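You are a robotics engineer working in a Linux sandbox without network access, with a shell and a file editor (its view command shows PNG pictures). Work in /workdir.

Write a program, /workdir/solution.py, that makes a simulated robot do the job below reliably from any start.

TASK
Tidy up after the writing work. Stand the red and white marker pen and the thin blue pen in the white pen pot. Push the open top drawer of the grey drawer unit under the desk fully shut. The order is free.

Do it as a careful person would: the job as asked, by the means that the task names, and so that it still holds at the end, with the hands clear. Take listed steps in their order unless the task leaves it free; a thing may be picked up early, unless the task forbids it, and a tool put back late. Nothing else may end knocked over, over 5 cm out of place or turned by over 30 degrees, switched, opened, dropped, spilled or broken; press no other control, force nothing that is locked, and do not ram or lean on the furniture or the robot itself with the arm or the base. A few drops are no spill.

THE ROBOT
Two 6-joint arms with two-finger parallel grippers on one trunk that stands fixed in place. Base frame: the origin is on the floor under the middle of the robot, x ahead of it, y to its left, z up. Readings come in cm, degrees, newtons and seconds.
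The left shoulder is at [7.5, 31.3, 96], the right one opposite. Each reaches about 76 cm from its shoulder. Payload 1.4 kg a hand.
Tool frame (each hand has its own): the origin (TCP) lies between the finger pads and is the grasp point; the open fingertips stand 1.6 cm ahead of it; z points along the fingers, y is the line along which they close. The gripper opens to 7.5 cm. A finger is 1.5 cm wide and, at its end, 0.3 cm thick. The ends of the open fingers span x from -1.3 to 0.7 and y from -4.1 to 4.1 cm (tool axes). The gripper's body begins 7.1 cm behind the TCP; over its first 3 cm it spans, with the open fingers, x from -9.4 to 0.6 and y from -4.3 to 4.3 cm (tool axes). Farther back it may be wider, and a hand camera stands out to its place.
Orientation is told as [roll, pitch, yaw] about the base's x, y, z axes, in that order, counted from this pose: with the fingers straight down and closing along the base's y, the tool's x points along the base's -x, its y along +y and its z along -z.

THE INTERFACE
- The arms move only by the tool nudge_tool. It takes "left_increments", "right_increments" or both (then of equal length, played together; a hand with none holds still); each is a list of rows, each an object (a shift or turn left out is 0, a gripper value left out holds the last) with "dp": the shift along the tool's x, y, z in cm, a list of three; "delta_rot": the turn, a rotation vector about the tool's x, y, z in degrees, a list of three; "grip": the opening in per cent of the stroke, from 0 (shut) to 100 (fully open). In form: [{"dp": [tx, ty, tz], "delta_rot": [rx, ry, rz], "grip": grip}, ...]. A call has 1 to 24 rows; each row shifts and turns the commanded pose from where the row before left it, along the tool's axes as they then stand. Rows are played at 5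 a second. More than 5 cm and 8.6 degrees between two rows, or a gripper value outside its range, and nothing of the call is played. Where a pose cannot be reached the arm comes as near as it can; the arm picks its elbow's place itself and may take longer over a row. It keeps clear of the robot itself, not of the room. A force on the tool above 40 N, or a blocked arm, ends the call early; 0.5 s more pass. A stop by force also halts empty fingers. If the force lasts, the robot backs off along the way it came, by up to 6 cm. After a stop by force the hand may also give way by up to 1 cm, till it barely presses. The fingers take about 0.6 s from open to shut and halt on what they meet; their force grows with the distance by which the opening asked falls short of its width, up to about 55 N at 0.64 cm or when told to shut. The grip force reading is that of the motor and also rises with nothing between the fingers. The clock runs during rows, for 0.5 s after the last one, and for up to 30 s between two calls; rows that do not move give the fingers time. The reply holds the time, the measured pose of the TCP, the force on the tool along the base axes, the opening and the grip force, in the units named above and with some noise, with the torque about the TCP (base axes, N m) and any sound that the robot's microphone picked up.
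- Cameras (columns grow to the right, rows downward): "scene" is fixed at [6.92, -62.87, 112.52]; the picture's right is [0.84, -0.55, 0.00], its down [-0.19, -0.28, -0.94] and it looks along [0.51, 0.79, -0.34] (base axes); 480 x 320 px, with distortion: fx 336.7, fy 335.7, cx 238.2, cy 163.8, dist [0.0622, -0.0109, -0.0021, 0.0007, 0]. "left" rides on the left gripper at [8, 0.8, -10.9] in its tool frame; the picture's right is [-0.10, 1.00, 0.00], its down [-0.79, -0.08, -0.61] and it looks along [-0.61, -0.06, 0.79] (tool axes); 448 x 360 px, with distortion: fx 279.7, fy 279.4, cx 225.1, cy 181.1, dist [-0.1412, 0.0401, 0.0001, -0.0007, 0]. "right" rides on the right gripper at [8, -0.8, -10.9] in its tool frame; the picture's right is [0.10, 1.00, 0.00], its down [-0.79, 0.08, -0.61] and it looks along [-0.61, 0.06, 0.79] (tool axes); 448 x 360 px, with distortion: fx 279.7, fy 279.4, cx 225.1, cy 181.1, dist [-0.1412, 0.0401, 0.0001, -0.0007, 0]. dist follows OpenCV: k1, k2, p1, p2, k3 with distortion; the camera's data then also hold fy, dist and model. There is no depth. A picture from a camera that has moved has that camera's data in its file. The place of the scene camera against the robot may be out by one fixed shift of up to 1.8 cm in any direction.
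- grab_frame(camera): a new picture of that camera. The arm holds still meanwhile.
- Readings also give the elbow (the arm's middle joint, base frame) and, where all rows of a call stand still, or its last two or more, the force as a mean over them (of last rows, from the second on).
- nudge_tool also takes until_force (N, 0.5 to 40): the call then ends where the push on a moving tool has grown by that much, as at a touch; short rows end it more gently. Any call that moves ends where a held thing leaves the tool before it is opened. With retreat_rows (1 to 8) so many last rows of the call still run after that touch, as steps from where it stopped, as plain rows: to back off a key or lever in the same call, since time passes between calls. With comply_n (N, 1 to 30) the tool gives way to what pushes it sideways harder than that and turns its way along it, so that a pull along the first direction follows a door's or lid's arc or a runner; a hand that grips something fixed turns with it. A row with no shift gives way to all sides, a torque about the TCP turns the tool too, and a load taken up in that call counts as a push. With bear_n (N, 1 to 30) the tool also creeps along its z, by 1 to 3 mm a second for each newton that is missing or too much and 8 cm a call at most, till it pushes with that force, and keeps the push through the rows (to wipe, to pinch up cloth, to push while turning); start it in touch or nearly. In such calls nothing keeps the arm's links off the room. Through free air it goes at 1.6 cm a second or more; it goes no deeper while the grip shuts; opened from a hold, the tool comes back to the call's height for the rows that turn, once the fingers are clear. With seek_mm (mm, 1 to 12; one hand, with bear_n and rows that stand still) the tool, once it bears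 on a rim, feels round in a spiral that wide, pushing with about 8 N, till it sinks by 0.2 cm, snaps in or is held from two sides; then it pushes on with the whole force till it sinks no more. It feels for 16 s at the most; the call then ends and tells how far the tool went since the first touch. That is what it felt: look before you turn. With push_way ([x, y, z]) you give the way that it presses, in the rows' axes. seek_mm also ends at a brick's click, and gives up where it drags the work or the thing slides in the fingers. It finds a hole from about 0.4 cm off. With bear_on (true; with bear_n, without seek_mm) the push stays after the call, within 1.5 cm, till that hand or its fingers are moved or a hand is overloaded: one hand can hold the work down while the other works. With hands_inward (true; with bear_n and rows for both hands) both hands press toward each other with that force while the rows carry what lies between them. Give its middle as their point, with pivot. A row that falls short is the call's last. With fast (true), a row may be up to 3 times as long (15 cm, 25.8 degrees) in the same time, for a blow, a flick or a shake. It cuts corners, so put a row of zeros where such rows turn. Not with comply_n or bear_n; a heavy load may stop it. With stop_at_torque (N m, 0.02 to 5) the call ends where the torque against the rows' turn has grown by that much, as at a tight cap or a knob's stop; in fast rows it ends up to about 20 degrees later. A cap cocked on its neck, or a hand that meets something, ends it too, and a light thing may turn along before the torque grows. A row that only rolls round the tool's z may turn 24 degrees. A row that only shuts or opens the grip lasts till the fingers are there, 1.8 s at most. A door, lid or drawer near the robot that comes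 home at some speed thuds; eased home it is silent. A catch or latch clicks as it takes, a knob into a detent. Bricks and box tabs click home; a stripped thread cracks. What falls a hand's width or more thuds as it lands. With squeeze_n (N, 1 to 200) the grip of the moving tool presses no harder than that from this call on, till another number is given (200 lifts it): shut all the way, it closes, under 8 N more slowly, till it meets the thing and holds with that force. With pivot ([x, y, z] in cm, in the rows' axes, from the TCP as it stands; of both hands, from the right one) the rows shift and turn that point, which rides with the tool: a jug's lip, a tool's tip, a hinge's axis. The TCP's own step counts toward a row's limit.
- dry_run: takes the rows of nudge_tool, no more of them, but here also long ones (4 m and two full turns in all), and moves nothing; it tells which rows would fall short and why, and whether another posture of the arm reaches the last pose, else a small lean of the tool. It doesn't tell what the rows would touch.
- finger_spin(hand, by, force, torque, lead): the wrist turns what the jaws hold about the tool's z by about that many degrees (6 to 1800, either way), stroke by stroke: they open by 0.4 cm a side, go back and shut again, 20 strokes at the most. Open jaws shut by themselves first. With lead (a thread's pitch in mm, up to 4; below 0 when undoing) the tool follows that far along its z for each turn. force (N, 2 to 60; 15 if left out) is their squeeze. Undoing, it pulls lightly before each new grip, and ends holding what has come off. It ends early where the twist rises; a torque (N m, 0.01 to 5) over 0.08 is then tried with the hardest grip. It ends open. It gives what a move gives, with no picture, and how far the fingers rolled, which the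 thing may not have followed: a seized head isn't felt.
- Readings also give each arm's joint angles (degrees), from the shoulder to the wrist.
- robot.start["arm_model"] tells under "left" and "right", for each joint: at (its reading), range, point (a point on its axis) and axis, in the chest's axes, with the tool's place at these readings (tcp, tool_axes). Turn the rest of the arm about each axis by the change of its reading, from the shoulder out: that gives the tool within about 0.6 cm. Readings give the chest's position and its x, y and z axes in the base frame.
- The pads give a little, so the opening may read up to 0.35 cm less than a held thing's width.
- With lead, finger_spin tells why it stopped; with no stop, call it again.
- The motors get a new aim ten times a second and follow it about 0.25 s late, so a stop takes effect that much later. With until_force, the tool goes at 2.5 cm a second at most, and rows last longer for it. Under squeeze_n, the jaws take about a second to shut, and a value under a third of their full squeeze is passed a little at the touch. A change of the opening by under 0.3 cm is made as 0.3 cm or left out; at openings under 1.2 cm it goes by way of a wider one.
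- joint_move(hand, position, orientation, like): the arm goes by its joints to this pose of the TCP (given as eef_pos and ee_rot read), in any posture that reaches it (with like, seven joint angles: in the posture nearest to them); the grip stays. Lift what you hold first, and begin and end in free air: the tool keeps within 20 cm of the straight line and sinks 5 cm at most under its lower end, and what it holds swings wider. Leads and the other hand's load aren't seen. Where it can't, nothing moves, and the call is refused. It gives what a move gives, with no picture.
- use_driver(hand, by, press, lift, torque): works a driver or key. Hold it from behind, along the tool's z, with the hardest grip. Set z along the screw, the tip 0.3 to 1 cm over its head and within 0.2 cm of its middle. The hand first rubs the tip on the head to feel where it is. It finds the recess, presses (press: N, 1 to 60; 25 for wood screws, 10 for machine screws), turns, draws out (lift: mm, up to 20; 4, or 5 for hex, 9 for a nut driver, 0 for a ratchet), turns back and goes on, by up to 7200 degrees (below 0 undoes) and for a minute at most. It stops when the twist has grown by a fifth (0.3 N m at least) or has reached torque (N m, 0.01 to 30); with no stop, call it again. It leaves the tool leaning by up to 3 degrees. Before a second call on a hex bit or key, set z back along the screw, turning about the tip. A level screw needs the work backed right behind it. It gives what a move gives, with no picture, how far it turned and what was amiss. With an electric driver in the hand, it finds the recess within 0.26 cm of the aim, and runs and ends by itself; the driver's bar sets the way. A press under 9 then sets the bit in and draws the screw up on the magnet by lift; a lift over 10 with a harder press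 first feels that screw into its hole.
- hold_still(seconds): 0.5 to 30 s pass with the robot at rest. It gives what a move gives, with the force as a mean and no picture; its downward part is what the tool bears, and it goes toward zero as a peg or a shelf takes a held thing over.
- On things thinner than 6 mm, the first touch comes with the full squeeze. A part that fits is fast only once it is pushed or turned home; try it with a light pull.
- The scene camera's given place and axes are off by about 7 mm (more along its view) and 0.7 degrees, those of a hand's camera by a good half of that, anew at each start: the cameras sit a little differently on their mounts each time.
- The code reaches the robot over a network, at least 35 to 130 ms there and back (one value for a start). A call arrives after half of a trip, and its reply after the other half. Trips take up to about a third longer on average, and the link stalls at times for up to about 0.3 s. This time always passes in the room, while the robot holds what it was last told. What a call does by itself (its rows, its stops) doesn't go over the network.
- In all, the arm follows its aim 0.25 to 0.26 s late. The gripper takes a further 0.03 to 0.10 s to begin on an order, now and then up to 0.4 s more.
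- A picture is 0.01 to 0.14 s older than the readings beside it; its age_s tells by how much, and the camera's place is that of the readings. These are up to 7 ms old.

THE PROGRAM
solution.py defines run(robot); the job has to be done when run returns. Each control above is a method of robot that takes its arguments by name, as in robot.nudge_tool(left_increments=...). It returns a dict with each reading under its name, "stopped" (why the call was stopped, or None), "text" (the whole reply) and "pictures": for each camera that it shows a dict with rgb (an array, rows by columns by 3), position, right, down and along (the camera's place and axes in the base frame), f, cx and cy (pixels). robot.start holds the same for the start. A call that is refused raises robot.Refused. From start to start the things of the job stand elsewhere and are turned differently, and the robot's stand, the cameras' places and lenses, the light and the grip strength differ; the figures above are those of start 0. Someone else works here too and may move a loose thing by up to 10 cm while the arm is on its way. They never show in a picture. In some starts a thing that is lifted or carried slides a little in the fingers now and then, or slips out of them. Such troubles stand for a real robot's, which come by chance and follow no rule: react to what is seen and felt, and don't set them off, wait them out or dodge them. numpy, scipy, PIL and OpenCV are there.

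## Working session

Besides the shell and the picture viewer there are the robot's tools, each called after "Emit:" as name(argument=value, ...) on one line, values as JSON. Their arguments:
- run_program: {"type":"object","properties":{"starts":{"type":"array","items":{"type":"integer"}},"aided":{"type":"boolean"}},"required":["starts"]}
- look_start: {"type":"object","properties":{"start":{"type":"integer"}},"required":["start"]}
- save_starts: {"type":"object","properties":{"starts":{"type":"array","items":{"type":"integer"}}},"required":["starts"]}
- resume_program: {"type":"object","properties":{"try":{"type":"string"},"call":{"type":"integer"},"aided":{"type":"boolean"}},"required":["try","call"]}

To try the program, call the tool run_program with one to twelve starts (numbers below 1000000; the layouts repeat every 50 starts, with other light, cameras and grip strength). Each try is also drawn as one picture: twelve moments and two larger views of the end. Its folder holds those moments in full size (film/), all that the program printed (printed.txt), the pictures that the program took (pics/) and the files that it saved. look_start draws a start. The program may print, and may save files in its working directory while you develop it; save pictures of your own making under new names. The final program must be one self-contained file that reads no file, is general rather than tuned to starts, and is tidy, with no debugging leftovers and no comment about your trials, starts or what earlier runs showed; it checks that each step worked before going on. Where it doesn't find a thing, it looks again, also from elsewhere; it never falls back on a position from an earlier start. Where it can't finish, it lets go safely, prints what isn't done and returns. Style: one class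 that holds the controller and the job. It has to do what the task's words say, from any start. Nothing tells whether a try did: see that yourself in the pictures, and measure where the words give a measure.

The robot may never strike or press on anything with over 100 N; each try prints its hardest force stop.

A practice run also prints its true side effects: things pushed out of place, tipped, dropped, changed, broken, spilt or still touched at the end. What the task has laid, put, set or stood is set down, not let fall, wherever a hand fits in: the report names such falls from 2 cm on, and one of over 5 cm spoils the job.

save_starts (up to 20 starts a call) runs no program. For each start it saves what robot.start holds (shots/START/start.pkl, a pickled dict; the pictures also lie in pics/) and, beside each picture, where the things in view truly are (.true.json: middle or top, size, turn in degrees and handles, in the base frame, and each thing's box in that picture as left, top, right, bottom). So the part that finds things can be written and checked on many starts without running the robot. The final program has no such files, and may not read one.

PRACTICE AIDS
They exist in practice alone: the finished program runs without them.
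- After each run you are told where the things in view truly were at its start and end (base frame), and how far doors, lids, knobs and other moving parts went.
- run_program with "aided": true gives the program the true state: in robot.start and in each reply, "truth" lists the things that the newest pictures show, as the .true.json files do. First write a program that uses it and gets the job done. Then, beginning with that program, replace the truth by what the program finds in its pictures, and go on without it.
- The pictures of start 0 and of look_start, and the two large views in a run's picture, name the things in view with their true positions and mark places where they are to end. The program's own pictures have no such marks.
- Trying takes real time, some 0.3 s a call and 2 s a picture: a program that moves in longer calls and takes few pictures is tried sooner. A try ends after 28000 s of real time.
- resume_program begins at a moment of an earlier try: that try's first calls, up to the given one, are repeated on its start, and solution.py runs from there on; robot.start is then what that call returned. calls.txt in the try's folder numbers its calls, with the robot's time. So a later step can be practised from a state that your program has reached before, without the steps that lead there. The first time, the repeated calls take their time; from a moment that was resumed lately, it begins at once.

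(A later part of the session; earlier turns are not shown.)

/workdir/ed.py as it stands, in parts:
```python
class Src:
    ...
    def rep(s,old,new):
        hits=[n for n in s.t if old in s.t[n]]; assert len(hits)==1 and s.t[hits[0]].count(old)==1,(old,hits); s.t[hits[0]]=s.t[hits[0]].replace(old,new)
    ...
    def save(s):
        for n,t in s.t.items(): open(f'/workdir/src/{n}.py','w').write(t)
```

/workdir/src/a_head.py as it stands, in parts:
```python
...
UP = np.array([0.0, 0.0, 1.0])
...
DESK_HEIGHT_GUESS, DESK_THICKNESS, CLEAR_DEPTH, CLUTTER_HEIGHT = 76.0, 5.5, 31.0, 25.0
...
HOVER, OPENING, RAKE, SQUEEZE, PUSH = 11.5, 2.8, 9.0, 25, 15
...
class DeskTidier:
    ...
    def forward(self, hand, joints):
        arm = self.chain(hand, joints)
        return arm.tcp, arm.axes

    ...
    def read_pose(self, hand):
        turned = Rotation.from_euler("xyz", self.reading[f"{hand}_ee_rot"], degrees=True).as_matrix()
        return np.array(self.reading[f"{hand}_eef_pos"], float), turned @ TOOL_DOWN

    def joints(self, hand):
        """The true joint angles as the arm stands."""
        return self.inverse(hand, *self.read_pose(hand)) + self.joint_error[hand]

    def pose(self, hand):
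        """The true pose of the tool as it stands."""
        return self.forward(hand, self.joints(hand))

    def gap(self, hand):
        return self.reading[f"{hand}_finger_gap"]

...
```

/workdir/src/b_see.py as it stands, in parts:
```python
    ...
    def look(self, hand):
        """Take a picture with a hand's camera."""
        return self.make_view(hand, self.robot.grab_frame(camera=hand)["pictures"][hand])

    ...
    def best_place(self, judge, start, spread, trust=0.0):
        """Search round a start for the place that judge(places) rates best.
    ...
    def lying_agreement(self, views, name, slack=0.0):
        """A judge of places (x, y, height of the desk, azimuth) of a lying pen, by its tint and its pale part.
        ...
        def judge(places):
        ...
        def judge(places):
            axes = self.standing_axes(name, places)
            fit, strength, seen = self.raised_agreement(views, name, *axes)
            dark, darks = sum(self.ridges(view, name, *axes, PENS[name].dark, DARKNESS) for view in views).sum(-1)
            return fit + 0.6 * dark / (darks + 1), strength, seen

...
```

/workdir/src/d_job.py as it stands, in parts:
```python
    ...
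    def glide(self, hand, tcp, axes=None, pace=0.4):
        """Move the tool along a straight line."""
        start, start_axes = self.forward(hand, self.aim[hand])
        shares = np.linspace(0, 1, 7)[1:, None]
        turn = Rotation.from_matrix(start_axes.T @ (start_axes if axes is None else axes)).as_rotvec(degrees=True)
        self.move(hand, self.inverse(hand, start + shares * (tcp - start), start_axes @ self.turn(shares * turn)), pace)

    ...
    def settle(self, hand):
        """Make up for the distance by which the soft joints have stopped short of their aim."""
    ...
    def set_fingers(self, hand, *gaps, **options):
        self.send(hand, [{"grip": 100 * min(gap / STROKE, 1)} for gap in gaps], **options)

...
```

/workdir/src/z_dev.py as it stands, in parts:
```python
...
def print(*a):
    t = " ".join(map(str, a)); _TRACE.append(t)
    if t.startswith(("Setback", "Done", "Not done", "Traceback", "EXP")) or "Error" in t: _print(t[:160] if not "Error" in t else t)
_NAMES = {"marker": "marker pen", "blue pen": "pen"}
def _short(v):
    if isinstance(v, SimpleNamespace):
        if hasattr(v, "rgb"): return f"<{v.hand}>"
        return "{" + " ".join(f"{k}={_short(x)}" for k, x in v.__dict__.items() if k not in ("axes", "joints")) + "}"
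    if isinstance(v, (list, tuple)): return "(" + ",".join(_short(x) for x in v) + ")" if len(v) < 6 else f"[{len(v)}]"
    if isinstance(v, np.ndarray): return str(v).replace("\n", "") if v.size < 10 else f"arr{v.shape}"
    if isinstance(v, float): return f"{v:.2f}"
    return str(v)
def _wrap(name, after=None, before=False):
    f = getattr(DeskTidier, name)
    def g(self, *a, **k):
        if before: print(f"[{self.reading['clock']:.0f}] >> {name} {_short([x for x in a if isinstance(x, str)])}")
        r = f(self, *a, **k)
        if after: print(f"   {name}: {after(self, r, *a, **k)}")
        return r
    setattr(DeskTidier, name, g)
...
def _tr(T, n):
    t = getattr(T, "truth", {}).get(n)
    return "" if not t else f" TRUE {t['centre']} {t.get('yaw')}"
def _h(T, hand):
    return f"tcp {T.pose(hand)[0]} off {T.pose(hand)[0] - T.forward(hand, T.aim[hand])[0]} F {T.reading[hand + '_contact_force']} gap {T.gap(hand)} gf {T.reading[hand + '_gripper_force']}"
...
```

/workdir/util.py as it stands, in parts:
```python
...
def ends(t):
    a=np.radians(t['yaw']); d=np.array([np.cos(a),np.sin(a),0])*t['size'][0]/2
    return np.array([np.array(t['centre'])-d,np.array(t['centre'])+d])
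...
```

```bash
cd /workdir; cat src/z_dev.py build.sh ed.py lg.py
```

```text
# ---- development tracing
import pickle as _pk, traceback as _tb, copy as _cp
np.set_printoptions(precision=1, suppress=True, linewidth=220)
_LOG = []; _TRACE = []; _print = print
def print(*a):
    t = " ".join(map(str, a)); _TRACE.append(t)
    if t.startswith(("Setback", "Done", "Not done", "Traceback", "EXP")) or "Error" in t: _print(t[:160] if not "Error" in t else t)
_NAMES = {"marker": "marker pen", "blue pen": "pen"}
def _short(v):
    if isinstance(v, SimpleNamespace):
        if hasattr(v, "rgb"): return f"<{v.hand}>"
        return "{" + " ".join(f"{k}={_short(x)}" for k, x in v.__dict__.items() if k not in ("axes", "joints")) + "}"
    if isinstance(v, (list, tuple)): return "(" + ",".join(_short(x) for x in v) + ")" if len(v) < 6 else f"[{len(v)}]"
    if isinstance(v, np.ndarray): return str(v).replace("\n", "") if v.size < 10 else f"arr{v.shape}"
    if isinstance(v, float): return f"{v:.2f}"
    return str(v)
def _wrap(name, after=None, before=False):
    f = getattr(DeskTidier, name)
    def g(self, *a, **k):
        if before: print(f"[{self.reading['clock']:.0f}] >> {name} {_short([x for x in a if isinstance(x, str)])}")
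        r = f(self, *a, **k)
        if after: print(f"   {name}: {after(self, r, *a, **k)}")
        return r
    setattr(DeskTidier, name, g)
def _state(T):
    return _cp.deepcopy({k: v for k, v in T.__dict__.items() if k not in ("robot", "reading", "truth") and not callable(v)})
def _look(self, hand):
    r = self.robot.grab_frame(camera=hand)
    self.truth = {**getattr(self, "truth", {}), **{t["name"]: t for t in r.get("truth", [])}} if isinstance(r.get("truth", []), list) else {t["name"]: t for t in r["truth"]["things"]}
    _LOG.append((hand, r["pictures"][hand], {k: v for k, v in self.reading.items() if k != "pictures"}, _state(self), dict(self.truth)))
    if self.edge is not None: print(f"   look #{len(_LOG) - 1} {hand}")
    return self.make_view(hand, r["pictures"][hand])
DeskTidier.look = _look
def _tr(T, n):
    t = getattr(T, "truth", {}).get(n)
    return "" if not t else f" TRUE {t['centre']} {t.get('yaw')}"
def _h(T, hand):
    return f"tcp {T.pose(hand)[0]} off {T.pose(hand)[0] - T.forward(hand, T.aim[hand])[0]} F {T.reading[hand + '_contact_force']} gap {T.gap(hand)} gf {T.reading[hand + '_gripper_force']}"
_sip = DeskTidier.stand_in_pot
def _sip2(self, plan):
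    print(f"   insertion cost {plan.cost:.1f} short {plan.short} up {-(plan.axes @ self.held.way) * 57} joints {plan.joints[0]}")
    return _sip(self, plan)
DeskTidier.stand_in_pot = _sip2
for _n in ("shut_drawer", "rake_in", "pick_up", "lay_down", "stand_in_pot", "search", "inspect_pot", "let_go"): _wrap(_n, before=True)
_wrap("survey", lambda T, r: f"pot {T.pot}{_tr(T, 'pen pot')} edge {T.edge} drawer {T.drawer} " + " ".join(f"{n} {p}{_tr(T, _NAMES[n])}" for n, p in T.lying.items()))
_wrap("calibrate", lambda T, r, v: f"{r} {T.joint_error['left']} {T.joint_error['right']}")
_wrap("plan_grip", lambda T, r, n: _short(r))
_wrap("find_drawer", lambda T, r, v: _short(r))
_wrap("find_lying", lambda T, r, v, n: f"{n} {len(v)} {_short(r)}")
_wrap("settle", lambda T, r, h: f"trim {T.trim[h]} {_h(T, h)}")
_wrap("plan_relay", lambda T, r: _short(r))
_wrap("track_pot", lambda T, r, v: f"{T.pot}{_tr(T, 'pen pot')}")
_wrap("track_lying", lambda T, r, v, n: f"{T.lying.get(n)}{_tr(T, _NAMES[n])}")
_wrap("find_standing", lambda T, r, v, n: f"{n} {_short(r)}{_tr(T, _NAMES[n])}")
def _mh(T, r, v):
    tcp, axes = T.pose(T.held.hand); n = T.hold_of(T.held.hand, T.held.name, *T.held.grip)
    return f"{r} dtip {T.held.tip - n.tip} swing {np.degrees(np.arcsin(np.cross(n.way, T.held.way)[1])):.0f} middle {tcp + axes @ (T.held.tip - PENS[T.held.name].half * T.held.way)} up {-(axes @ T.held.way) * 57}{_tr(T, _NAMES[T.held.name])}"
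_wrap("measure_held", _mh)
_bp = DeskTidier.best_place
def _bp2(self, judge, start, spread, trust=0.0):
    r = _bp(self, judge, start, spread, trust)
    if "measure_held" in judge.__qualname__: print("      ", _short(r))
    return r
DeskTidier.best_place = _bp2
_wrap("touch_down", lambda T, r, h, *a: f"{r:.2f} {_h(T, h)}")
_wrap("set_fingers", lambda T, r, h, *a, **k: _h(T, h))
_send = DeskTidier.send
def _send2(self, hand, rows, **o):
    r = _send(self, hand, rows, **o)
    if r or "until_force" in o: print(f"   send {hand} {len(rows)} rows {o} -> {r and r[:70]} {_h(self, hand)} joints {self.joints(hand)}")
    return r
DeskTidier.send = _send2
_run = run
def run(robot):
    try: _run(robot)
    except Exception: print(_tb.format_exc()[-1200:])
    finally: _pk.dump(_LOG, open("log.pkl", "wb")); open("trace.txt", "w").write("\n".join(_TRACE))
#!/bin/sh
cd /workdir; cat src/a_head.py src/b_see.py src/c_plan.py src/d_job.py > solution.py
[ "$1" = final ] || cat src/z_dev.py >> solution.py
python3 -c "import ast;ast.parse(open('solution.py').read())" && wc -l solution.py
class Src:
    def __init__(s): s.t={n:open(f'/workdir/src/{n}.py').read() for n in ('a_head','b_see','c_plan','d_job','z_dev')}
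    def rep(s,old,new):
        hits=[n for n in s.t if old in s.t[n]]; assert len(hits)==1 and s.t[hits[0]].count(old)==1,(old,hits); s.t[hits[0]]=s.t[hits[0]].replace(old,new)
    def cut(s,start,end,new):
        hits=[n for n in s.t if start in s.t[n]]; assert len(hits)==1 and s.t[hits[0]].count(start)==1,(start,hits); t=s.t[hits[0]]; i=t.index(start); j=t.index(end,i+1) if end else len(t); s.t[hits[0]]=t[:i]+new+t[j:]
    def save(s):
        for n,t in s.t.items(): open(f'/workdir/src/{n}.py','w').write(t)
import sys,pickle,types,numpy as np,cv2,copy
from util import load_start
from mont import mont
np.set_printoptions(precision=2,suppress=True,linewidth=200)
src=''.join(open(f'src/{n}.py').read() for n in ('a_head','b_see','c_plan','d_job')); M=types.ModuleType('m'); exec(compile(src,'all','exec'),M.__dict__)
def load(run): return pickle.load(open(f'runs/{run}/log.pkl','rb'))
def at(L,i):
    hand,pic,reading,state,truth=L[i]; T=M.DeskTidier.__new__(M.DeskTidier); T.__dict__.update(copy.deepcopy(state)); T.reading=reading
    return T,T.make_view(hand,pic),truth
def over(T,v,extra=()):
    im=v.rgb[...,::-1].copy(); hid=~np.isinf(v.free); e=cv2.Canny(hid.astype(np.uint8)*255,50,100)>0; im[e]=(0,140,255)
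    def pl(X,c):
        p,d=T.project(v,np.array(X))
        if d.min()>1: cv2.polylines(im,[np.int32(p+.5)],False,c,1)
    if T.pot is not None:
        r=T.level(np.arange(0,361,15.))*4+T.pot; pl(r,(0,255,0)); pl(r+[0,0,9.8],(0,255,0))
    for n,(m,d) in T.pen_axes().items(): pl([m-M.PENS[n].half*d,m+M.PENS[n].half*d],(0,255,0))
    if T.held:
        p,R=T.pose(T.held.hand); pl([p+R@T.held.tip,p+R@(T.held.tip-2*M.PENS[T.held.name].half*T.held.way)],(0,255,255))
    for X in extra: pl(X,(255,0,255))
    return im
if __name__=='__main__':
    L=load(sys.argv[1]); idx=list(map(int,sys.argv[2:])); mont([over(*at(L,i)[:2]) for i in idx],'v/l.png',min(3,len(idx)),0.75,idx)
```

```bash
cd /workdir; cut -c1-230 runs/009_start32/trace.txt | head -90; sed -n 35,55p runs/009_start32/calls.txt | cut -c1-200
```

```text
   calibrate: 1167 [-0.6  0.  -1.  -0.4  0.3 -5.8] [-1.7  0.6 -1.1  2.6  1.8  0.4]
   find_drawer: {place=[36.2 -6.4 57.6] fit=0.90 worst=0.10 seen=1.00}
   find_lying: marker 12 {place=[55.2 22.4 76.5 89.4] fit=1.06 worst=0.73 seen=1.00}
   find_lying: blue pen 12 {place=[ 69.5 -12.7  76.5 113.1] fit=0.94 worst=0.70 seen=1.00}
   survey: pot [63.6  2.1 76.5] TRUE [63.9, 3.1, 80.9] 141.0 edge 49.19999999999992 drawer [36.2 -6.4 57.6] marker [55.2 22.4 76.5 89.4] TRUE [54.6, 23.1, 76.9] 91.0 blue pen [ 69.5 -12.7  76.5 113.1] TRUE [70.5, -11.9, 76.5] 116.
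[42] >> shut_drawer ()
   settle: trim [ 0.3  0.5 -0.2  0.2  0.2  0. ] tcp [ 31.4 -20.9  55.3] off [-0.1  0.1  0. ] F [-0.2, 0.5, 2.7] gap 0.0 gf 43.0
   send right 78 rows {'until_force': 15} -> stopped in row 18 (right hand): the force on the tool changed by as mu tcp [ 61.5 -21.8  53.4] off [0. 0. 0.] F [1.0, 1.0, -3.4] gap 0.0 gf 43.8 joints [ 13.4 109.   68.3 -61.3  -1.7 -9
   send right 15 rows {'until_force': 15} -> stopped in row 3 (right hand): the force on the tool changed by as muc tcp [ 61.7 -21.7  53.3] off [0. 0. 0.] F [0.1, 0.4, -0.3] gap 0.0 gf 43.0 joints [ 13.3 109.   67.6 -60.2  -1.5 -9
   send right 14 rows {'until_force': 20} -> stopped in row 3 (right hand): the force on the tool changed by as muc tcp [ 61.7 -21.7  53.3] off [0. 0. 0.] F [-0.1, 0.4, -1.2] gap 0.0 gf 42.8 joints [ 13.3 109.3  67.3 -60.4  -1.3 -
   look #12 right
   find_drawer: None
[96] >> pick_up (marker)
   plan_grip: (left,[ -1.    1.  -10.   -5.4   0. ],0.16)
   look #13 left
   look #14 right
   track_pot: [64.1  2.6 76.5] TRUE [63.9, 3.1, 80.9] 141.0
   find_lying: marker 1 {place=[55.2 22.2 76.5 88.6] fit=0.83 worst=0.58 seen=0.64}
   track_lying: [55.3 22.3 76.5 88.5] TRUE [54.6, 23.1, 76.9] 91.0
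   settle: trim [-0.1  1.4 -1.3  0.2 -0.2 -0.5] tcp [54.8 18.1 80.8] off [ 0.   0.1 -0.2] F [1.0, -0.5, -0.7] gap 4.69 gf 0.1
   touch_down: -0.15 tcp [55.3 17.9 78.2] off [ 0.3 -0.1  1.1] F [0.2, 0.8, 6.0] gap 4.69 gf 0.9
   set_fingers: tcp [55.  18.  78.1] off [-0.1 -0.1  1. ] F [3.8, -1.1, 6.1] gap 2.9 gf 0.8
   set_fingers: tcp [54.1 18.1 77.9] off [-0.9  0.1  0.8] F [-3.5, 0.1, 5.1] gap 0.0 gf 43.6
   set_fingers: tcp [56.2 17.9 78.3] off [ 1.1 -0.2  1.2] F [-2.5, 1.2, 4.5] gap 4.65 gf 0.0
Setback: the fingers missed the marker.
[122] >> search ()
   look #15 left
   look #16 left
   look #17 left
   look #18 left
   look #19 left
   find_lying: marker 5 {place=[54.8 27.9 76.5 89.6] fit=1.15 worst=0.78 seen=1.00}
[150] >> pick_up (marker)
   plan_grip: (left,[ 1.   1.  10.   5.4  0. ],0.50)
   look #20 left
   look #21 right
   track_pot: [64.   2.6 76.5] TRUE [63.9, 3.1, 80.9] 141.0
   find_lying: marker 1 {place=[54.6 28.1 76.5 88. ] fit=0.90 worst=0.75 seen=1.00}
   track_lying: [54.6 28.1 76.5 88.7] TRUE [54.4, 28.8, 76.9] 91.0
   settle: trim [-0.   1.1 -1.3  0.4 -0.8 -0.2] tcp [54.5 32.6 81.1] off [ 0.1 -0.   0. ] F [3.1, 1.0, 0.2] gap 4.62 gf 0.0
   touch_down: -0.18 tcp [55.  32.8 78.2] off [0.4 0.1 1. ] F [-1.8, 0.4, 3.2] gap 4.62 gf 0.1
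   set_fingers: tcp [54.9 32.7 78.1] off [0.3 0.1 0.9] F [-2.1, -1.3, 2.9] gap 3.04 gf 0.0
   set_fingers: tcp [55.  32.8 78. ] off [0.4 0.1 0.9] F [4.1, 1.8, 1.4] gap 1.95 gf 22.0
[176] >> stand_in_pot ()
   insertion cost 2.1 short 0.0 up [13.8 -0.  55.3] joints [-30.5  50.1  50.9  16.3  27.6 -13.5]
   settle: trim [ 0.   0.9 -0.5 -0.4  0.3 -0.3] tcp [ 65.9   2.6 100.1] off [-0.  -0.   0.1] F [4.5, -2.6, 2.2] gap 1.95 gf 21.6
   look #22 right
   track_pot: [64.1  2.3 76.5] TRUE [63.9, 3.1, 80.9] 141.0
       {place=[ 0.2  0.  -0.6] fit=0.69 worst=0.69 seen=0.45}
       {place=[ 0.2  0.1 -0.9] fit=0.69 worst=0.69 seen=0.45}
   measure_held: True dtip [0.2 0.  0.1] swing -1 middle [65.6  2.6 95.2] up [13.  -0.1 55.5] TRUE [65.3, 3.6, 94.7] 3.0
   settle: trim [ 0.   1.  -0.2 -0.2 -0.  -0.7] tcp [66.1  2.4 98.8] off [ 0.   0.1 -0.2] F [-2.5, 1.2, 1.0] gap 1.95 gf 21.6
   touch_down: 0.11 tcp [65.1  2.4 88.4] off [0.2 0.1 0.7] F [0.1, 0.8, 2.2] gap 1.95 gf 21.6
   look #23 right
   track_pot: [64.2  1.8 76.5] TRUE [63.9, 3.1, 80.9] 141.0
[195] >> let_go ()
   set_fingers: tcp [65.1  2.4 88.3] off [0.1 0.  0.6] F [-0.8, 1.7, 1.6] gap 3.37 gf 0.0
[203] >> inspect_pot ()
   look #24 left
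   look #25 right
   track_pot: [64.   2.1 76.5] TRUE [63.9, 3.1, 80.9] 141.0
   find_lying: marker 2 None
   find_standing: marker {place=[-0.6  0.8  2.4  0.9  1. ] fit=0.73 worst=0.74 seen=1.00} TRUE [65.4, 3.8, 83.0] 7.0
[209] >> pick_up (blue pen)
   plan_grip: (right,[ -1.   1. -10. -32.   0.],10.86)
[209] >> rake_in (blue pen,right)
   settle: trim [ 0.4  2.1 -2.7  1.9 -1.   0. ] tcp [ 68.9 -13.   81.6] off [-0.2 -0.  -0.2] F [-13.6, -4.7, 1.6] gap 0.0 gf 44.0
   touch_down: -0.25 tcp [ 70.7 -12.2  77.8] off [-0.2 -0.   0.4] F [-9.7, -4.3, 1.8] gap 0.0 gf 43.1
[248] >> search ()
   look #26 left
   look #27 left
   look #28 left
   look #29 left
   look #30 left
   find_lying: blue pen 5 {place=[ 62.2 -15.6  76.5 118.5] fit=0.98 worst=0.72 seen=1.00}
[276] >> pick_up (blue pen)
   plan_grip: (right,[ 1.  1. 10. 12.  0.],1.52)
   look #31 right
   look #32 left
   track_pot: [63.8  1.9 76.5] TRUE [63.9, 3.1, 80.9] 141.0
   find_lying: blue pen 1 {place=[ 62.8 -15.5  76.5 118.2] fit=0.93 worst=0.72 seen=1.00}
   track_lying: [ 62.8 -15.5  76.5 118.1] TRUE [63.0, -15.0, 76.6] 120.0
   settle: trim [ 0.3  3.5 -4.   3.5 -0.8  0.6] tcp [ 59.4 -12.5  80. ] off [-0.6 -0.4 -1.1] F [-3.9, -1.9, 0.7] gap 3.8 gf 0.0
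   touch_down: -0.13 tcp [ 59.6 -12.4  78.3] off [-0.9 -0.5  0.5] F [-9.9, -3.9, 5.3] gap 3.8 gf 0.7
   set_fingers: tcp [ 59.4 -12.5  78.1] off [-1.  -0.6  0.3] F [-9.0, -4.2, 4.7] gap 2.05 gf 1.0
   set_fingers: tcp [ 60.  -12.3  78.1] off [-0.5 -0.4  0.3] F [-7.0, -3.8, 3.5] gap 1.42 gf 0.5
   set_fingers: tcp [ 60.2 -12.3  78. ] off [-0.3 -0.4  1.1] F [4.3, 2.8, 6.4] gap 0.82 gf 41.4
[302] >> stand_in_pot ()
   insertion cost 0.6 short 0.0 up [-0. -0. 57.] joints [ 37.   42.2  76.6 -16.3 -36.4   7.5]
   settle: trim [ 0.4  1.4 -3.9  2.4 -1.2  0.2] tcp [ 62.6   0.9 100.8] off [-0.  -0.   0.6] F [-6.7, -6.9, -0.7] gap 0.82 gf 41.0
35 91.5 s nudge_tool
36 93.3 s nudge_tool
37 93.4 s grab_frame
38 95.6 s nudge_tool
39 102.1 s nudge_tool
40 106.1 s nudge_tool
41 106.2 s grab_frame
42 106.4 s grab_frame
43 108.7 s nudge_tool
44 109.7 s nudge_tool
45 110.7 s nudge_tool
46 111.5 s nudge_tool
47 112.9 s nudge_tool
48 113.9 s nudge_tool
49 114.9 s nudge_tool
50 116.3 s nudge_tool
51 118.5 s nudge_tool
52 119.9 s nudge_tool
53 122.1 s nudge_tool
54 126.2 s nudge_tool
55 130.0 s nudge_tool
```

```bash
cd /workdir; cat > e1.py <<'EOF'
from ed import Src
S=Src()
S.rep('''        self.desk = DESK_HEIGHT_GUESS
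''','''        self.adrift = set()
        self.desk = DESK_HEIGHT_GUESS
''')
S.rep('''                self.command[hand], self.aim[hand], self.trim[hand] = self.read_pose(hand), self.joints(hand), np.zeros(6)
                return reason
        return None
''','''                self.accept_pose(hand)
                self.adrift.add(hand)
                return reason
        return None

    def accept_pose(self, hand):
        """Count further moves from where the arm stands."""
        self.command[hand], self.aim[hand], self.trim[hand] = self.read_pose(hand), self.joints(hand), np.zeros(6)

    def anchor(self, hand):
        """After a stop the arm's commanded pose is not known: command it to be just where it is."""
        self.accept_pose(hand)
        with contextlib.suppress(self.robot.Refused):
            self.reading = self.robot.joint_move(hand=hand, position=self.reading[f"{hand}_eef_pos"],
                                                 orientation=self.reading[f"{hand}_ee_rot"],
                                                 like=self.reading[f"{hand}_joint angles"])
            self.adrift.discard(hand)
''')
S.rep('''        """Go to a posture by a clear way."""
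''','''        """Go to a posture by a clear way."""
        if hand in self.adrift:
            self.anchor(hand)
''')
S.rep('''        """Lower the tool to a place and on, by depth at most, until it stalls. Returns how far above it ends."""
''','''        """Lower the tool to a place and on, by depth at most, until it stalls; then ease the push.

        Returns how far above the place it ends.
        """
''')
S.rep('''        return self.pose(hand)[0][2] - tcp[2]
''','''        height, aim = self.pose(hand)[0][2], self.forward(hand, self.aim[hand])[0]
        if height - aim[2] > 0.6:
            self.glide(hand, aim + (height - aim[2] - 0.4) * UP, pace=0.15)
        return height - tcp[2]
''')
S.rep('''way[2] - way[1] + 0.4 * UP, pace=0.15)''','''way[2] - way[1], pace=0.15)''')
S.rep('''            self.glide(hand, self.forward(hand, self.aim[hand])[0] - 0.9 * UP, pace=0.15)''','''            self.glide(hand, self.forward(hand, self.aim[hand])[0] - 1.3 * UP, pace=0.15)''')
S.rep('''            self.set_fingers(hand, width + OPENING, width + OPENING)
''','''            self.set_fingers(hand, self.gap(hand) + 0.8)
''')
S.rep('''        self.settle(hand)
        self.failed[hand, name].append(grip)
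''','''        self.settle(hand)
        if not self.still_lies(self.look(hand), name) and self.tries["shy", name] < 3:
            self.tries["shy", name] += 1
            raise RuntimeError(f"the {name} is no longer between the fingers")
        self.failed[hand, name].append(grip)
''')
S.rep('''    @staticmethod
    def convincing(''','''    def still_lies(self, view, name):
        """Whether a view from close above shows a lying pen where it is thought to be."""
        place = self.lying[name]
        near = self.best_place(self.lying_agreement([view], name), place, (0.6, 0.6, 0, 5), 0.004)
        return near.fit > 0.0

    @staticmethod
    def convincing(''')
S.rep('''    if "measure_held" in judge.__qualname__: print("      ", _short(r))''','''    if "measure_held" in judge.__qualname__ or (spread[0] == 0.6 and len(spread) == 4): print("      ", _short(r))''')
S.rep('''_wrap("touch_down"''','''_wrap("still_lies", lambda T, r, v, n: f"{r} {T.lying.get(n)}{_tr(T, _NAMES[n])}")
_wrap("anchor", lambda T, r, h: f"{h} {T.adrift} {_h(T, h)}")
_wrap("touch_down"''')
S.save()
EOF
python3 e1.py && ./build.sh
```

```text
1520 solution.py
```

Emit:
run_program(starts=[0,1,2,3,4,29], aided=true)

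```text
start 0: the program ran to its end; ended at 491 s after 238 calls; force stops 1, the hardest at 40 N; side effects: none; picture: runs/011_start0/film.png
truly, at the start (base frame, cm): marker pen middle [50.8, 30.8, 76.9], turned 23.0 degrees; pen pot middle [59.6, 2.6, 80.9], turned -84.0 degrees; pen middle [66.1, -9.1, 76.5], turned -17.0 degrees; top drawer unit drawer middle [51.3, -1.0, 50.3], slid to 28.0 (shut 0.0, open 45.5); bench video light middle [36.0, -64.6, 99.7], turned -36.0 degrees; water bottle middle [81.0, -22.0, 86.6], turned -90.0 degrees; lid middle [81.0, -22.0, 97.0], turned -90.0 degrees
truly, at the end (base frame, cm): marker pen middle [61.3, 2.7, 83.0], turned 3.0 degrees; pen pot middle [59.6, 2.6, 80.9], turned -84.0 degrees; pen middle [59.5, 1.7, 82.3], turned 144.0 degrees; top drawer unit drawer middle [79.3, -1.0, 50.3], slid to -0.0 (shut 0.0, open 45.5); memory stick cap middle [73.9, 20.3, 76.5], turned -85.0 degrees; lid middle [81.0, -22.0, 97.0], turned -90.0 degrees
truly, parts that move: top drawer unit drawer slides from 0 (shut) to 455 (open) mm: 280 at the start, -0 to 280 on the way, -0 at the end; middle drawer unit drawer slides from 0 (shut) to 455 (open) mm: 0 at the start, 0 to 0 on the way, 0 at the end; cd case lid turns from 0 (shut) to 175 (open) degrees: -0 at the start, -0 to -0 on the way, -0 at the end; cd case lid turns from 0 (shut) to 175 (open) degrees: -0 at the start, -0 to -0 on the way, -0 at the end; cd case lid turns from 0 (shut) to 175 (open) degrees: -0 at the start, -0 to -0 on the way, -0 at the end; cd play button slides from 0 (shut) to 2 (open) mm: -0 at the start, -0 to -0 on the way, -0 at the end
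Setback: the blue pen has left the fingers.
Setback: the blue pen has left the fingers.
Setback: the blue pen has left the fingers.
Setback: the blue pen did not go down into the pot.
Done: both pens stand in the pot, the drawer is shut.

start 1: the program ran to its end; ended at 229 s after 112 calls; force stops 0; side effects: none; picture: runs/011_start1/film.png
truly, at the start (base frame, cm): marker pen middle [45.7, 13.1, 76.9], turned -86.0 degrees; pen pot middle [53.2, -6.1, 80.9], turned -166.0 degrees; pen middle [55.1, -17.5, 76.5], turned 25.0 degrees; top drawer unit drawer middle [51.3, -1.0, 50.3], slid to 28.0 (shut 0.0, open 45.5); bench video light middle [36.0, -64.6, 99.7], turned -36.0 degrees; memory stick cap middle [73.9, 20.3, 76.5], turned -85.0 degrees; memory stick cap middle [73.9, 15.8, 76.5], turned -85.0 degrees; memory stick middle [76.2, 20.5, 76.5], turned -85.0 degrees; memory stick middle [76.2, 16.0, 76.5], turned -85.0 degrees; water bottle middle [81.0, -22.0, 86.6], turned -90.0 degrees; lid middle [81.0, -22.0, 97.0], turned -90.0 degrees; cd case middle [82.0, 32.0, 76.5], turned -91.0 degrees; music disc middle [82.5, 32.0, 76.5], turned -91.0 degrees; cd case lid middle [82.7, 32.0, 76.9], turned to -0.0 degrees (shut 0.0, open 175.0)
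truly, at the end (base frame, cm): marker pen middle [54.6, -6.3, 82.9], turned 0.0 degrees; pen pot middle [53.2, -6.1, 80.9], turned -166.0 degrees; pen middle [53.5, -8.9, 83.5], turned 94.0 degrees; top drawer unit drawer middle [79.3, -1.0, 50.3], slid to -0.0 (shut 0.0, open 45.5); bench video light middle [36.0, -64.6, 99.7], turned -36.0 degrees; memory stick cap middle [73.9, 20.3, 76.5], turned -85.0 degrees; lid middle [81.0, -22.0, 97.0], turned -90.0 degrees
truly, parts that move: top drawer unit drawer slides from 0 (shut) to 455 (open) mm: 280 at the start, -0 to 280 on the way, -0 at the end; cd case lid turns from 0 (shut) to 175 (open) degrees: -0 at the start, -0 to -0 on the way, -0 at the end
Done: both pens stand in the pot, the drawer is shut.

start 2: the program ran to its end; ended at 313 s after 147 calls; force stops 0; side effects: none; picture: runs/011_start2/film.png
truly, at the start (base frame, cm): marker pen middle [60.2, 11.4, 76.9], turned -96.0 degrees; pen pot middle [70.2, 6.2, 80.9], turned 160.0 degrees; pen middle [63.2, -14.1, 76.5], turned -98.0 degrees; top drawer unit drawer middle [56.3, -1.0, 50.3], slid to 28.0 (shut 0.0, open 45.5); bench video light middle [41.0, -64.6, 99.7], turned -36.0 degrees; memory stick cap middle [78.9, 20.3, 76.5], turned -85.0 degrees; memory stick cap middle [78.9, 15.8, 76.5], turned -85.0 degrees; memory stick middle [81.2, 20.5, 76.5], turned -85.0 degrees
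truly, at the end (base frame, cm): marker pen middle [71.9, 6.9, 82.9], turned 172.0 degrees; pen pot middle [70.3, 6.2, 80.9], turned 160.0 degrees; pen middle [68.1, 5.4, 83.2], turned 175.0 degrees; top drawer unit drawer middle [84.3, -1.0, 50.3], slid to -0.0 (shut 0.0, open 45.5); bench video light middle [41.0, -64.6, 99.7], turned -36.0 degrees
truly, parts that move: top drawer unit drawer slides from 0 (shut) to 455 (open) mm: 280 at the start, -0 to 280 on the way, -0 at the end; middle drawer unit drawer slides from 0 (shut) to 455 (open) mm: 0 at the start, 0 to 0 on the way, 0 at the end; cd case lid turns from 0 (shut) to 175 (open) degrees: -0 at the start, -0 to -0 on the way, -0 at the end; cd case lid turns from 0 (shut) to 175 (open) degrees: -0 at the start, -0 to -0 on the way, -0 at the end; cd case lid turns from 0 (shut) to 175 (open) degrees: -0 at the start, -0 to -0 on the way, -0 at the end; cd stop button slides from 0 (shut) to 2 (open) mm: -0 at the start, -0 to -0 on the way, -0 at the end; cd play button slides from 0 (shut) to 2 (open) mm: -0 at the start, -0 to -0 on the way, -0 at the end
Done: both pens stand in the pot, the drawer is shut.

start 3: the program ran to its end; ended at 298 s after 142 calls; force stops 0; side effects: none; picture: runs/011_start3/film.png
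truly, at the start (base frame, cm): marker pen middle [53.8, 25.5, 76.9], turned 26.0 degrees; pen pot middle [61.7, 0.6, 80.9], turned 103.0 degrees; pen middle [54.4, -17.0, 76.5], turned -88.0 degrees; top drawer unit drawer middle [51.3, -1.0, 50.3], slid to 28.0 (shut 0.0, open 45.5); bench video light middle [36.0, -64.6, 99.7], turned -36.0 degrees; memory stick cap middle [73.9, 20.3, 76.5], turned -85.0 degrees; memory stick cap middle [73.9, 15.8, 76.5], turned -85.0 degrees; memory stick middle [76.2, 20.5, 76.5], turned -85.0 degrees; memory stick middle [76.2, 16.0, 76.5], turned -85.0 degrees; water bottle middle [81.0, -22.0, 86.6], turned -90.0 degrees; lid middle [81.0, -22.0, 97.0], turned -90.0 degrees; cd case middle [82.0, 32.0, 76.5], turned -91.0 degrees; cd case lid middle [82.7, 32.0, 76.9], turned to -0.0 degrees (shut 0.0, open 175.0)
truly, at the end (base frame, cm): marker pen middle [63.4, 1.1, 83.0], turned -13.0 degrees; pen pot middle [61.7, 0.6, 80.9], turned 103.0 degrees; pen middle [59.4, 1.1, 83.2], turned 156.0 degrees; top drawer unit drawer middle [79.3, -1.0, 50.3], slid to -0.0 (shut 0.0, open 45.5); bench video light middle [36.0, -64.6, 99.7], turned -36.0 degrees; memory stick cap middle [73.9, 20.3, 76.5], turned -85.0 degrees; lid middle [81.0, -22.0, 97.0], turned -90.0 degrees
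truly, parts that move: top drawer unit drawer slides from 0 (shut) to 455 (open) mm: 280 at the start, -0 to 280 on the way, -0 at the end; cd case lid turns from 0 (shut) to 175 (open) degrees: -0 at the start, -0 to -0 on the way, -0 at the end; cd case lid turns from 0 (shut) to 175 (open) degrees: -0 at the start, -0 to -0 on the way, -0 at the end; cd case lid turns from 0 (shut) to 175 (open) degrees: -0 at the start, -0 to -0 on the way, -0 at the end; cd stop button slides from 0 (shut) to 2 (open) mm: -0 at the start, -0 to -0 on the way, -0 at the end
Setback: the blue pen did not go down into the pot.
Done: both pens stand in the pot, the drawer is shut.

start 4: the program ran to its end; ended at 318 s after 152 calls; force stops 0; side effects: none; picture: runs/011_start4/film.png
truly, at the start (base frame, cm): marker pen middle [53.9, 31.2, 76.9], turned 73.0 degrees; pen pot middle [64.9, 13.9, 80.9], turned -38.0 degrees; pen middle [62.3, -11.0, 76.5], turned -151.0 degrees; top drawer unit drawer middle [51.3, 4.0, 50.3], slid to 28.0 (shut 0.0, open 45.5); bench video light middle [36.0, -59.6, 99.7], turned -36.0 degrees; memory stick cap middle [73.9, 25.3, 76.5], turned -85.0 degrees; memory stick cap middle [73.9, 20.8, 76.5], turned -85.0 degrees; memory stick middle [76.2, 25.5, 76.5], turned -85.0 degrees; memory stick middle [76.2, 21.0, 76.5], turned -85.0 degrees; mug middle [78.0, 10.0, 80.7], turned -70.0 degrees; water bottle middle [81.0, -17.0, 86.6], turned -90.0 degrees; cd case middle [82.0, 37.0, 76.5], turned -91.0 degrees; lid middle [81.0, -17.0, 97.0], turned -90.0 degrees
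truly, at the end (base frame, cm): marker pen middle [66.7, 14.0, 83.0], turned 156.0 degrees; pen pot middle [65.0, 13.9, 80.9], turned -38.0 degrees; pen middle [65.0, 14.6, 82.3], turned 70.0 degrees; top drawer unit drawer middle [79.3, 4.0, 50.3], slid to -0.0 (shut 0.0, open 45.5); bench video light middle [36.0, -59.6, 99.7], turned -36.0 degrees; memory stick cap middle [73.9, 25.3, 76.5], turned -85.0 degrees; memory stick cap middle [73.9, 20.8, 76.5], turned -85.0 degrees
truly, parts that move: top drawer unit drawer slides from 0 (shut) to 455 (open) mm: 280 at the start, -0 to 280 on the way, -0 at the end; middle drawer unit drawer slides from 0 (shut) to 455 (open) mm: 0 at the start, 0 to 0 on the way, 0 at the end; cd case lid turns from 0 (shut) to 175 (open) degrees: -0 at the start, -0 to -0 on the way, -0 at the end; cd case lid turns from 0 (shut) to 175 (open) degrees: -0 at the start, -0 to -0 on the way, -0 at the end; cd case lid turns from 0 (shut) to 175 (open) degrees: -0 at the start, -0 to -0 on the way, -0 at the end; cd stop button slides from 0 (shut) to 2 (open) mm: -0 at the start, -0 to -0 on the way, -0 at the end; cd case lid turns from 0 (shut) to 175 (open) degrees: -0 at the start, -0 to -0 on the way, -0 at the end
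Setback: the marker is no longer between the fingers.
Done: both pens stand in the pot, the drawer is shut.

start 29: the program ran to its end; ended at 303 s after 142 calls; force stops 0; side effects: none; picture: runs/011_start29/film.png
truly, at the start (base frame, cm): marker pen middle [57.4, 3.6, 76.9], turned -86.0 degrees; pen pot middle [45.5, 8.2, 80.9], turned 40.0 degrees; pen middle [50.6, -17.1, 76.5], turned 48.0 degrees; top drawer unit drawer middle [46.3, -6.0, 50.3], slid to 28.0 (shut 0.0, open 45.5); memory stick cap middle [68.9, 15.3, 76.5], turned -85.0 degrees; water bottle middle [76.0, -27.0, 86.6], turned -90.0 degrees; memory stick cap middle [68.9, 10.8, 76.5], turned -85.0 degrees; memory stick middle [71.2, 15.5, 76.5], turned -85.0 degrees; lid middle [76.0, -27.0, 97.0], turned -90.0 degrees; cd case middle [77.0, 27.0, 76.5], turned -91.0 degrees; memory stick middle [71.2, 11.0, 76.5], turned -85.0 degrees; cd case middle [73.5, 48.0, 76.5], turned -87.0 degrees; cd case lid middle [77.7, 27.0, 76.9], turned to -0.0 degrees (shut 0.0, open 175.0); cd case lid middle [74.2, 48.0, 76.9], turned to -0.0 degrees (shut 0.0, open 175.0); bench video light middle [31.0, -69.6, 99.7], turned -36.0 degrees; mug middle [73.0, 0.0, 80.7], turned -70.0 degrees
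truly, at the end (base frame, cm): marker pen middle [46.9, 8.8, 82.9], turned -11.0 degrees; pen pot middle [45.5, 8.2, 80.9], turned 40.0 degrees; pen middle [45.0, 8.4, 82.3], turned -58.0 degrees; lid middle [76.0, -27.0, 97.0], turned -90.0 degrees; water bottle middle [76.0, -27.0, 86.6], turned -90.0 degrees; memory stick cap middle [68.9, 15.3, 76.5], turned -85.0 degrees; memory stick cap middle [68.9, 10.8, 76.5], turned -85.0 degrees; memory stick middle [71.2, 15.5, 76.5], turned -85.0 degrees
truly, parts that move: top drawer unit drawer slides from 0 (shut) to 455 (open) mm: 280 at the start, -0 to 280 on the way, -0 at the end; cd case lid turns from 0 (shut) to 175 (open) degrees: -0 at the start, -0 to -0 on the way, -0 at the end; cd case lid turns from 0 (shut) to 175 (open) degrees: -0 at the start, -0 to -0 on the way, -0 at the end; cd case lid turns from 0 (shut) to 175 (open) degrees: -0 at the start, -0 to -0 on the way, -0 at the end; cd stop button slides from 0 (shut) to 2 (open) mm: -0 at the start, -0 to -0 on the way, -0 at the end
Setback: the right arm finds no clear way.
Setback: the fingers missed the marker.
Done: both pens stand in the pot, the drawer is shut.
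```

```bash
cd /workdir; sed -n '/pick_up (blue pen)/,$p' runs/011_start0/trace.txt | cut -c1-220 | grep -v "look #" | head -120
```

```text
[168] >> pick_up (blue pen)
   plan_grip: (right,[-1. -1. 25. 12.  0.],2.14)
   track_pot: [59.6  3.2 75.7] TRUE [59.6, 2.6, 80.9] -84.0
   find_lying: blue pen 1 {place=[ 66.8  -8.5  75.7 342.3] fit=0.93 worst=0.72 seen=1.00}
   track_lying: [ 66.8  -8.5  75.7 342.2] TRUE [66.1, -9.1, 76.5] -17.0
   settle: trim [-0.   1.3 -1.7  0.2 -0.1  0.6] tcp [61.7 -7.7 80.4] off [-0.  -0.   0.2] F [-6.7, -3.7, 0.1] gap 3.8 gf 0.0
       {place=[ 67.1  -8.7  75.7 339.9] fit=0.81 worst=0.65 seen=1.00}
   still_lies: True [ 66.8  -8.5  75.7 342.2] TRUE [66.1, -9.1, 76.5] -17.0
   touch_down: 0.48 tcp [62.  -7.4 78.1] off [ 0.1 -0.2  0.4] F [-3.4, -1.8, 2.5] gap 3.8 gf 0.1
   set_fingers: tcp [62.  -7.5 77.9] off [ 0.1 -0.3  0.3] F [-5.6, -1.7, 0.5] gap 1.99 gf 0.1
   set_fingers: tcp [62.2 -7.4 77.8] off [ 0.3 -0.2  0.2] F [2.9, 0.0, 1.2] gap 1.41 gf 0.1
   set_fingers: tcp [62.5 -7.3 77.8] off [ 0.6 -0.1  1.4] F [-0.8, -0.7, 3.4] gap 1.03 gf 21.7
[194] >> stand_in_pot ()
   insertion cost 2.2 short 0.0 up [-0.  -6.9 56.6] joints [  47.4   60.4   39.8   52.9  -57.9 -114.1]
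   send right 45 rows {} -> stopped in row 6 (right hand): the held thing left the tool; the comma tcp [ 57.7 -11.4  93.5] off [0. 0. 0.] F [-1.9, -0.8, -0.8] gap 0.0 gf 28.7 joints [ 34.7  56.9  47.6  54.4 -44.  -56.2]
Setback: the blue pen has left the fingers.
[209] >> search ()
   anchor: right set() tcp [ 57.7 -11.4  93.5] off [-0. -0.  0.] F [0.5, -0.6, 0.4] gap 0.0 gf 28.3
   find_lying: blue pen 5 {place=[ 64.9 -11.5  75.7  83.2] fit=0.89 worst=0.66 seen=1.00}
[237] >> pick_up (blue pen)
   plan_grip: (right,[ -1.   1.  30. -12.   0.],1.91)
   track_pot: [59.8  2.9 75.7] TRUE [59.6, 2.6, 80.9] -84.0
   find_lying: blue pen 1 {place=[ 65.1 -11.2  75.7  86. ] fit=0.95 worst=0.71 seen=1.00}
   track_lying: [ 65.1 -11.2  75.7  86.1] TRUE [64.8, -12.2, 76.5] 85.0
   settle: trim [-0.2  0.8 -0.7 -0.1  0.3 -0.2] tcp [ 63.9 -16.   80.4] off [0.  0.1 0.1] F [-7.5, 1.2, 1.6] gap 3.8 gf 0.0
       {place=[ 65.2 -11.9  75.7  86.4] fit=0.97 worst=0.70 seen=1.00}
   still_lies: True [ 65.1 -11.2  75.7  86.1] TRUE [64.8, -12.2, 76.5] 85.0
   touch_down: 0.33 tcp [ 64.7 -16.   78. ] off [0.3 0.1 0.4] F [-4.1, 0.2, 2.6] gap 3.8 gf 0.1
   set_fingers: tcp [ 64.6 -16.   77.9] off [0.1 0.1 0.2] F [1.1, -0.1, 1.5] gap 1.96 gf 0.0
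   set_fingers: tcp [ 64.6 -16.   77.9] off [0.1 0.1 0.2] F [-0.3, 0.3, 2.2] gap 1.56 gf 0.0
   set_fingers: tcp [ 65.  -15.9  77.7] off [0.5 0.2 1.4] F [-2.7, 0.1, 3.1] gap 1.18 gf 21.6
[265] >> stand_in_pot ()
   insertion cost 0.8 short 0.0 up [ 3.5  6.  56.6] joints [ 27.8  47.7  46.1  35.1  16.9 -14.7]
   send right 36 rows {} -> stopped in row 6 (right hand): the held thing left the tool; the comma tcp [ 64.1 -16.4  89. ] off [0. 0. 0.] F [-8.0, 1.1, -0.4] gap 0.0 gf 42.3 joints [ 1.9 64.6 38.3 52.4 28.1 77.4]
Setback: the blue pen has left the fingers.
[270] >> search ()
   anchor: right set() tcp [ 64.2 -16.4  89. ] off [ 0. -0. -0.] F [4.1, -1.1, 0.5] gap 0.0 gf 42.1
   find_lying: blue pen 5 {place=[ 64.7 -16.4  75.7  87.8] fit=0.86 worst=0.71 seen=1.00}
[299] >> pick_up (blue pen)
   plan_grip: (right,[ -1.   1.  30.  -8. -10.],2.19)
   track_pot: [59.6  2.8 75.7] TRUE [59.6, 2.6, 80.9] -84.0
   find_lying: blue pen 1 {place=[ 64.6 -16.1  75.7  88.4] fit=0.97 worst=0.71 seen=1.00}
   track_lying: [ 64.6 -16.1  75.7  88.4] TRUE [64.0, -16.8, 76.5] 87.0
   settle: trim [-0.2  1.2 -1.3  0.2  0.8 -0.4] tcp [ 63.9 -20.7  80.3] off [0.1 0.1 0. ] F [-7.9, 1.7, 0.7] gap 4.14 gf 0.1
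       {place=[ 64.8 -16.4  75.7  86.8] fit=0.93 worst=0.72 seen=1.00}
   still_lies: True [ 64.6 -16.1  75.7  88.4] TRUE [64.0, -16.8, 76.5] 87.0
   touch_down: 0.30 tcp [ 64.4 -20.9  77.9] off [0.2 0.  0.4] F [-7.7, 1.3, 2.5] gap 4.14 gf 0.7
   set_fingers: tcp [ 64.3 -20.8  77.8] off [0.2 0.1 0.2] F [3.9, -0.6, 1.1] gap 2.15 gf 0.2
   set_fingers: tcp [ 64.3 -20.8  77.8] off [0.2 0.1 0.2] F [3.1, 0.9, 1.0] gap 1.18 gf 22.1
[323] >> stand_in_pot ()
   insertion cost 0.8 short 0.0 up [ 3.5  6.  56.6] joints [ 27.7  46.6  48.   34.2  16.9 -14.7]
   send right 36 rows {} -> stopped in row 10 (right hand): the held thing left the tool; the comm tcp [ 61.8 -14.6  93.3] off [0. 0. 0.] F [-0.1, 1.2, -0.6] gap 0.0 gf 0.1 joints [ 3.6 61.4 34.6 60.4 29.7 69.1]
Setback: the blue pen has left the fingers.
[329] >> search ()
   anchor: right set() tcp [ 61.8 -14.6  93.3] off [ 0. -0. -0.] F [1.3, 0.3, -0.1] gap 0.0 gf 0.1
   find_lying: blue pen 5 {place=[ 62.7 -15.1  75.7  87. ] fit=0.87 worst=0.70 seen=1.00}
[355] >> pick_up (blue pen)
   plan_grip: (right,[-1.  1. 30. -8.  0.],1.38)
   track_pot: [59.4  3.  75.7] TRUE [59.6, 2.6, 80.9] -84.0
   find_lying: blue pen 1 {place=[ 62.7 -15.   75.7  88. ] fit=0.96 worst=0.71 seen=1.00}
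   track_lying: [ 62.7 -15.   75.7  88.2] TRUE [62.3, -15.7, 76.4] 86.0
[366] >> pick_up (blue pen)
   plan_grip: (right,[ -1.   1.  20. -12.   0.],1.48)
   track_pot: [59.5  2.9 75.7] TRUE [59.6, 2.6, 80.9] -84.0
   find_lying: blue pen 1 {place=[ 62.8 -15.   75.7  87.1] fit=0.94 worst=0.71 seen=1.00}
   track_lying: [ 62.8 -15.1  75.7  87.4] TRUE [62.3, -15.7, 76.4] 86.0
   settle: trim [-0.2  0.7 -0.6  0.   0.3 -0.2] tcp [ 61.7 -19.6  80.4] off [-0.  -0.   0.1] F [-6.6, 1.4, 0.4] gap 3.8 gf 0.1
       {place=[ 62.9 -15.4  75.7  87. ] fit=0.84 worst=0.66 seen=1.00}
   still_lies: True [ 62.8 -15.1  75.7  87.4] TRUE [62.3, -15.7, 76.4] 86.0
   touch_down: 0.32 tcp [ 62.2 -19.7  78. ] off [-0.  -0.   0.5] F [-3.5, 0.6, 2.0] gap 3.8 gf 0.2
   set_fingers: tcp [ 62.4 -19.7  77.8] off [ 0.1 -0.   0.3] F [-7.7, 1.2, 1.5] gap 1.92 gf 0.0
   set_fingers: tcp [ 62.4 -19.6  77.8] off [0.1 0.  0.2] F [3.7, -0.2, 1.7] gap 1.41 gf 0.5
   set_fingers: tcp [ 62.7 -19.4  77.8] off [0.4 0.2 1.5] F [-6.6, -0.2, 3.5] gap 0.87 gf 34.9
[385] >> stand_in_pot ()
   insertion cost 0.9 short 0.0 up [ 3.5  6.  56.6] joints [ 27.   37.9  70.8  10.1  19.9 -11.9]
   settle: trim [ 0.2  0.6  0.3 -0.6  0.  -0.4] tcp [58.9  2.2 99.8] off [ 0.1 -0.1  0.1] F [-5.7, -2.1, -0.3] gap 0.89 gf 36.0
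   track_pot: [59.7  3.3 75.7] TRUE [59.6, 2.6, 80.9] -84.0
       {place=[ 0.2 -0.2 -0.2] fit=0.69 worst=0.69 seen=0.70}
       {place=[ 0.2 -0.2 -0.5] fit=0.69 worst=0.69 seen=0.70}
   measure_held: True dtip [0.1 0.  0.3] swing -0 middle [59.6  2.8 94.9] up [ 3.   5.6 56.6] TRUE [59.3, 2.5, 95.3] -121.0
   settle: trim [ 0.2  0.6  0.3 -0.6  0.  -0.4] tcp [59.   2.6 99. ] off [0.1 0.  0.3] F [-6.1, -3.5, 0.2] gap 0.89 gf 35.5
   touch_down: -0.16 tcp [58.6  2.3 87.9] off [-0.   0.2  0.4] F [-1.4, -0.1, 1.9] gap 0.89 gf 36.1
   track_pot: None TRUE [59.6, 2.6, 80.9] -84.0
Setback: the blue pen did not go down into the pot.
[410] >> search ()
   find_lying: marker 5 None
[432] >> inspect_pot ()
   track_pot: [59.6  2.8 75.7] TRUE [59.6, 2.6, 80.9] -84.0
   find_lying: marker 1 None
   find_standing: marker {place=[-0.1  0.1  3.   0.5  1. ] fit=0.74 worst=0.74 seen=1.00} TRUE [61.3, 2.7, 83.0] 3.0
[437] >> stand_in_pot ()
   insertion cost 2.1 short 0.0 up [-0.  0. 57.] joints [ 46.3  54.9  40.7  36.9 -59.3  38.3]
   settle: trim [ 0.3  1.4 -2.   1.5 -0.6  0.7] tcp [56.6  4.2 99.9] off [ 0.1 -0.1  0. ] F [-3.6, -5.3, -1.8] gap 0.89 gf 36.2
   track_pot: [59.5  3.6 75.7] TRUE [59.6, 2.6, 80.9] -84.0
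       {place=[ 0.2 -0.1 -1.6] fit=0.67 worst=0.67 seen=0.60}
       {place=[ 0.2 -0.  -2. ] fit=0.67 worst=0.67 seen=0.60}
   measure_held: True dtip [0.2 0.  0.7] swing -2 middle [58.1  3.7 94.9] up [-1.2  0.3 57. ] TRUE [57.9, 3.3, 95.5] 5.0
   settle: trim [ 0.3  1.4 -2.   1.5 -0.6  0.7] tcp [56.1  4.1 98.7] off [-0.  -0.  -0.2] F [3.4, 4.5, 2.4] gap 0.89 gf 35.7
   touch_down: -0.37 tcp [56.4  4.5 87.9] off [0.3 0.4 0.5] F [0.8, 0.8, 0.7] gap 0.89 gf 35.9
   track_pot: [59.4  3.6 75.7] TRUE [59.6, 2.6, 80.9] -84.0
[463] >> let_go ()
   set_fingers: tcp [56.2  4.2 87.5] off [0.  0.1 0.1] F [0.0, -2.2, 1.5] gap 2.49 gf 0.1
[471] >> inspect_pot ()
   track_pot: [59.8  3.1 75.7] TRUE [59.6, 2.6, 80.9] -84.0
   find_lying: marker 2 None
   find_lying: blue pen 2 None
   find_standing: marker {place=[-0.2 -0.2  3.6  0.4  1. ] fit=0.65 worst=0.68 seen=1.00} TRUE [61.3, 2.7, 83.0] 3.0
   find_standing: blue pen {place=[-3.9  1.2  1.2 -2.1 -1. ] fit=0.83 worst=0.67 seen=1.00} TRUE [59.5, 1.7, 82.3] 144.0
Done: both pens stand in the pot, the drawer is shut.
```

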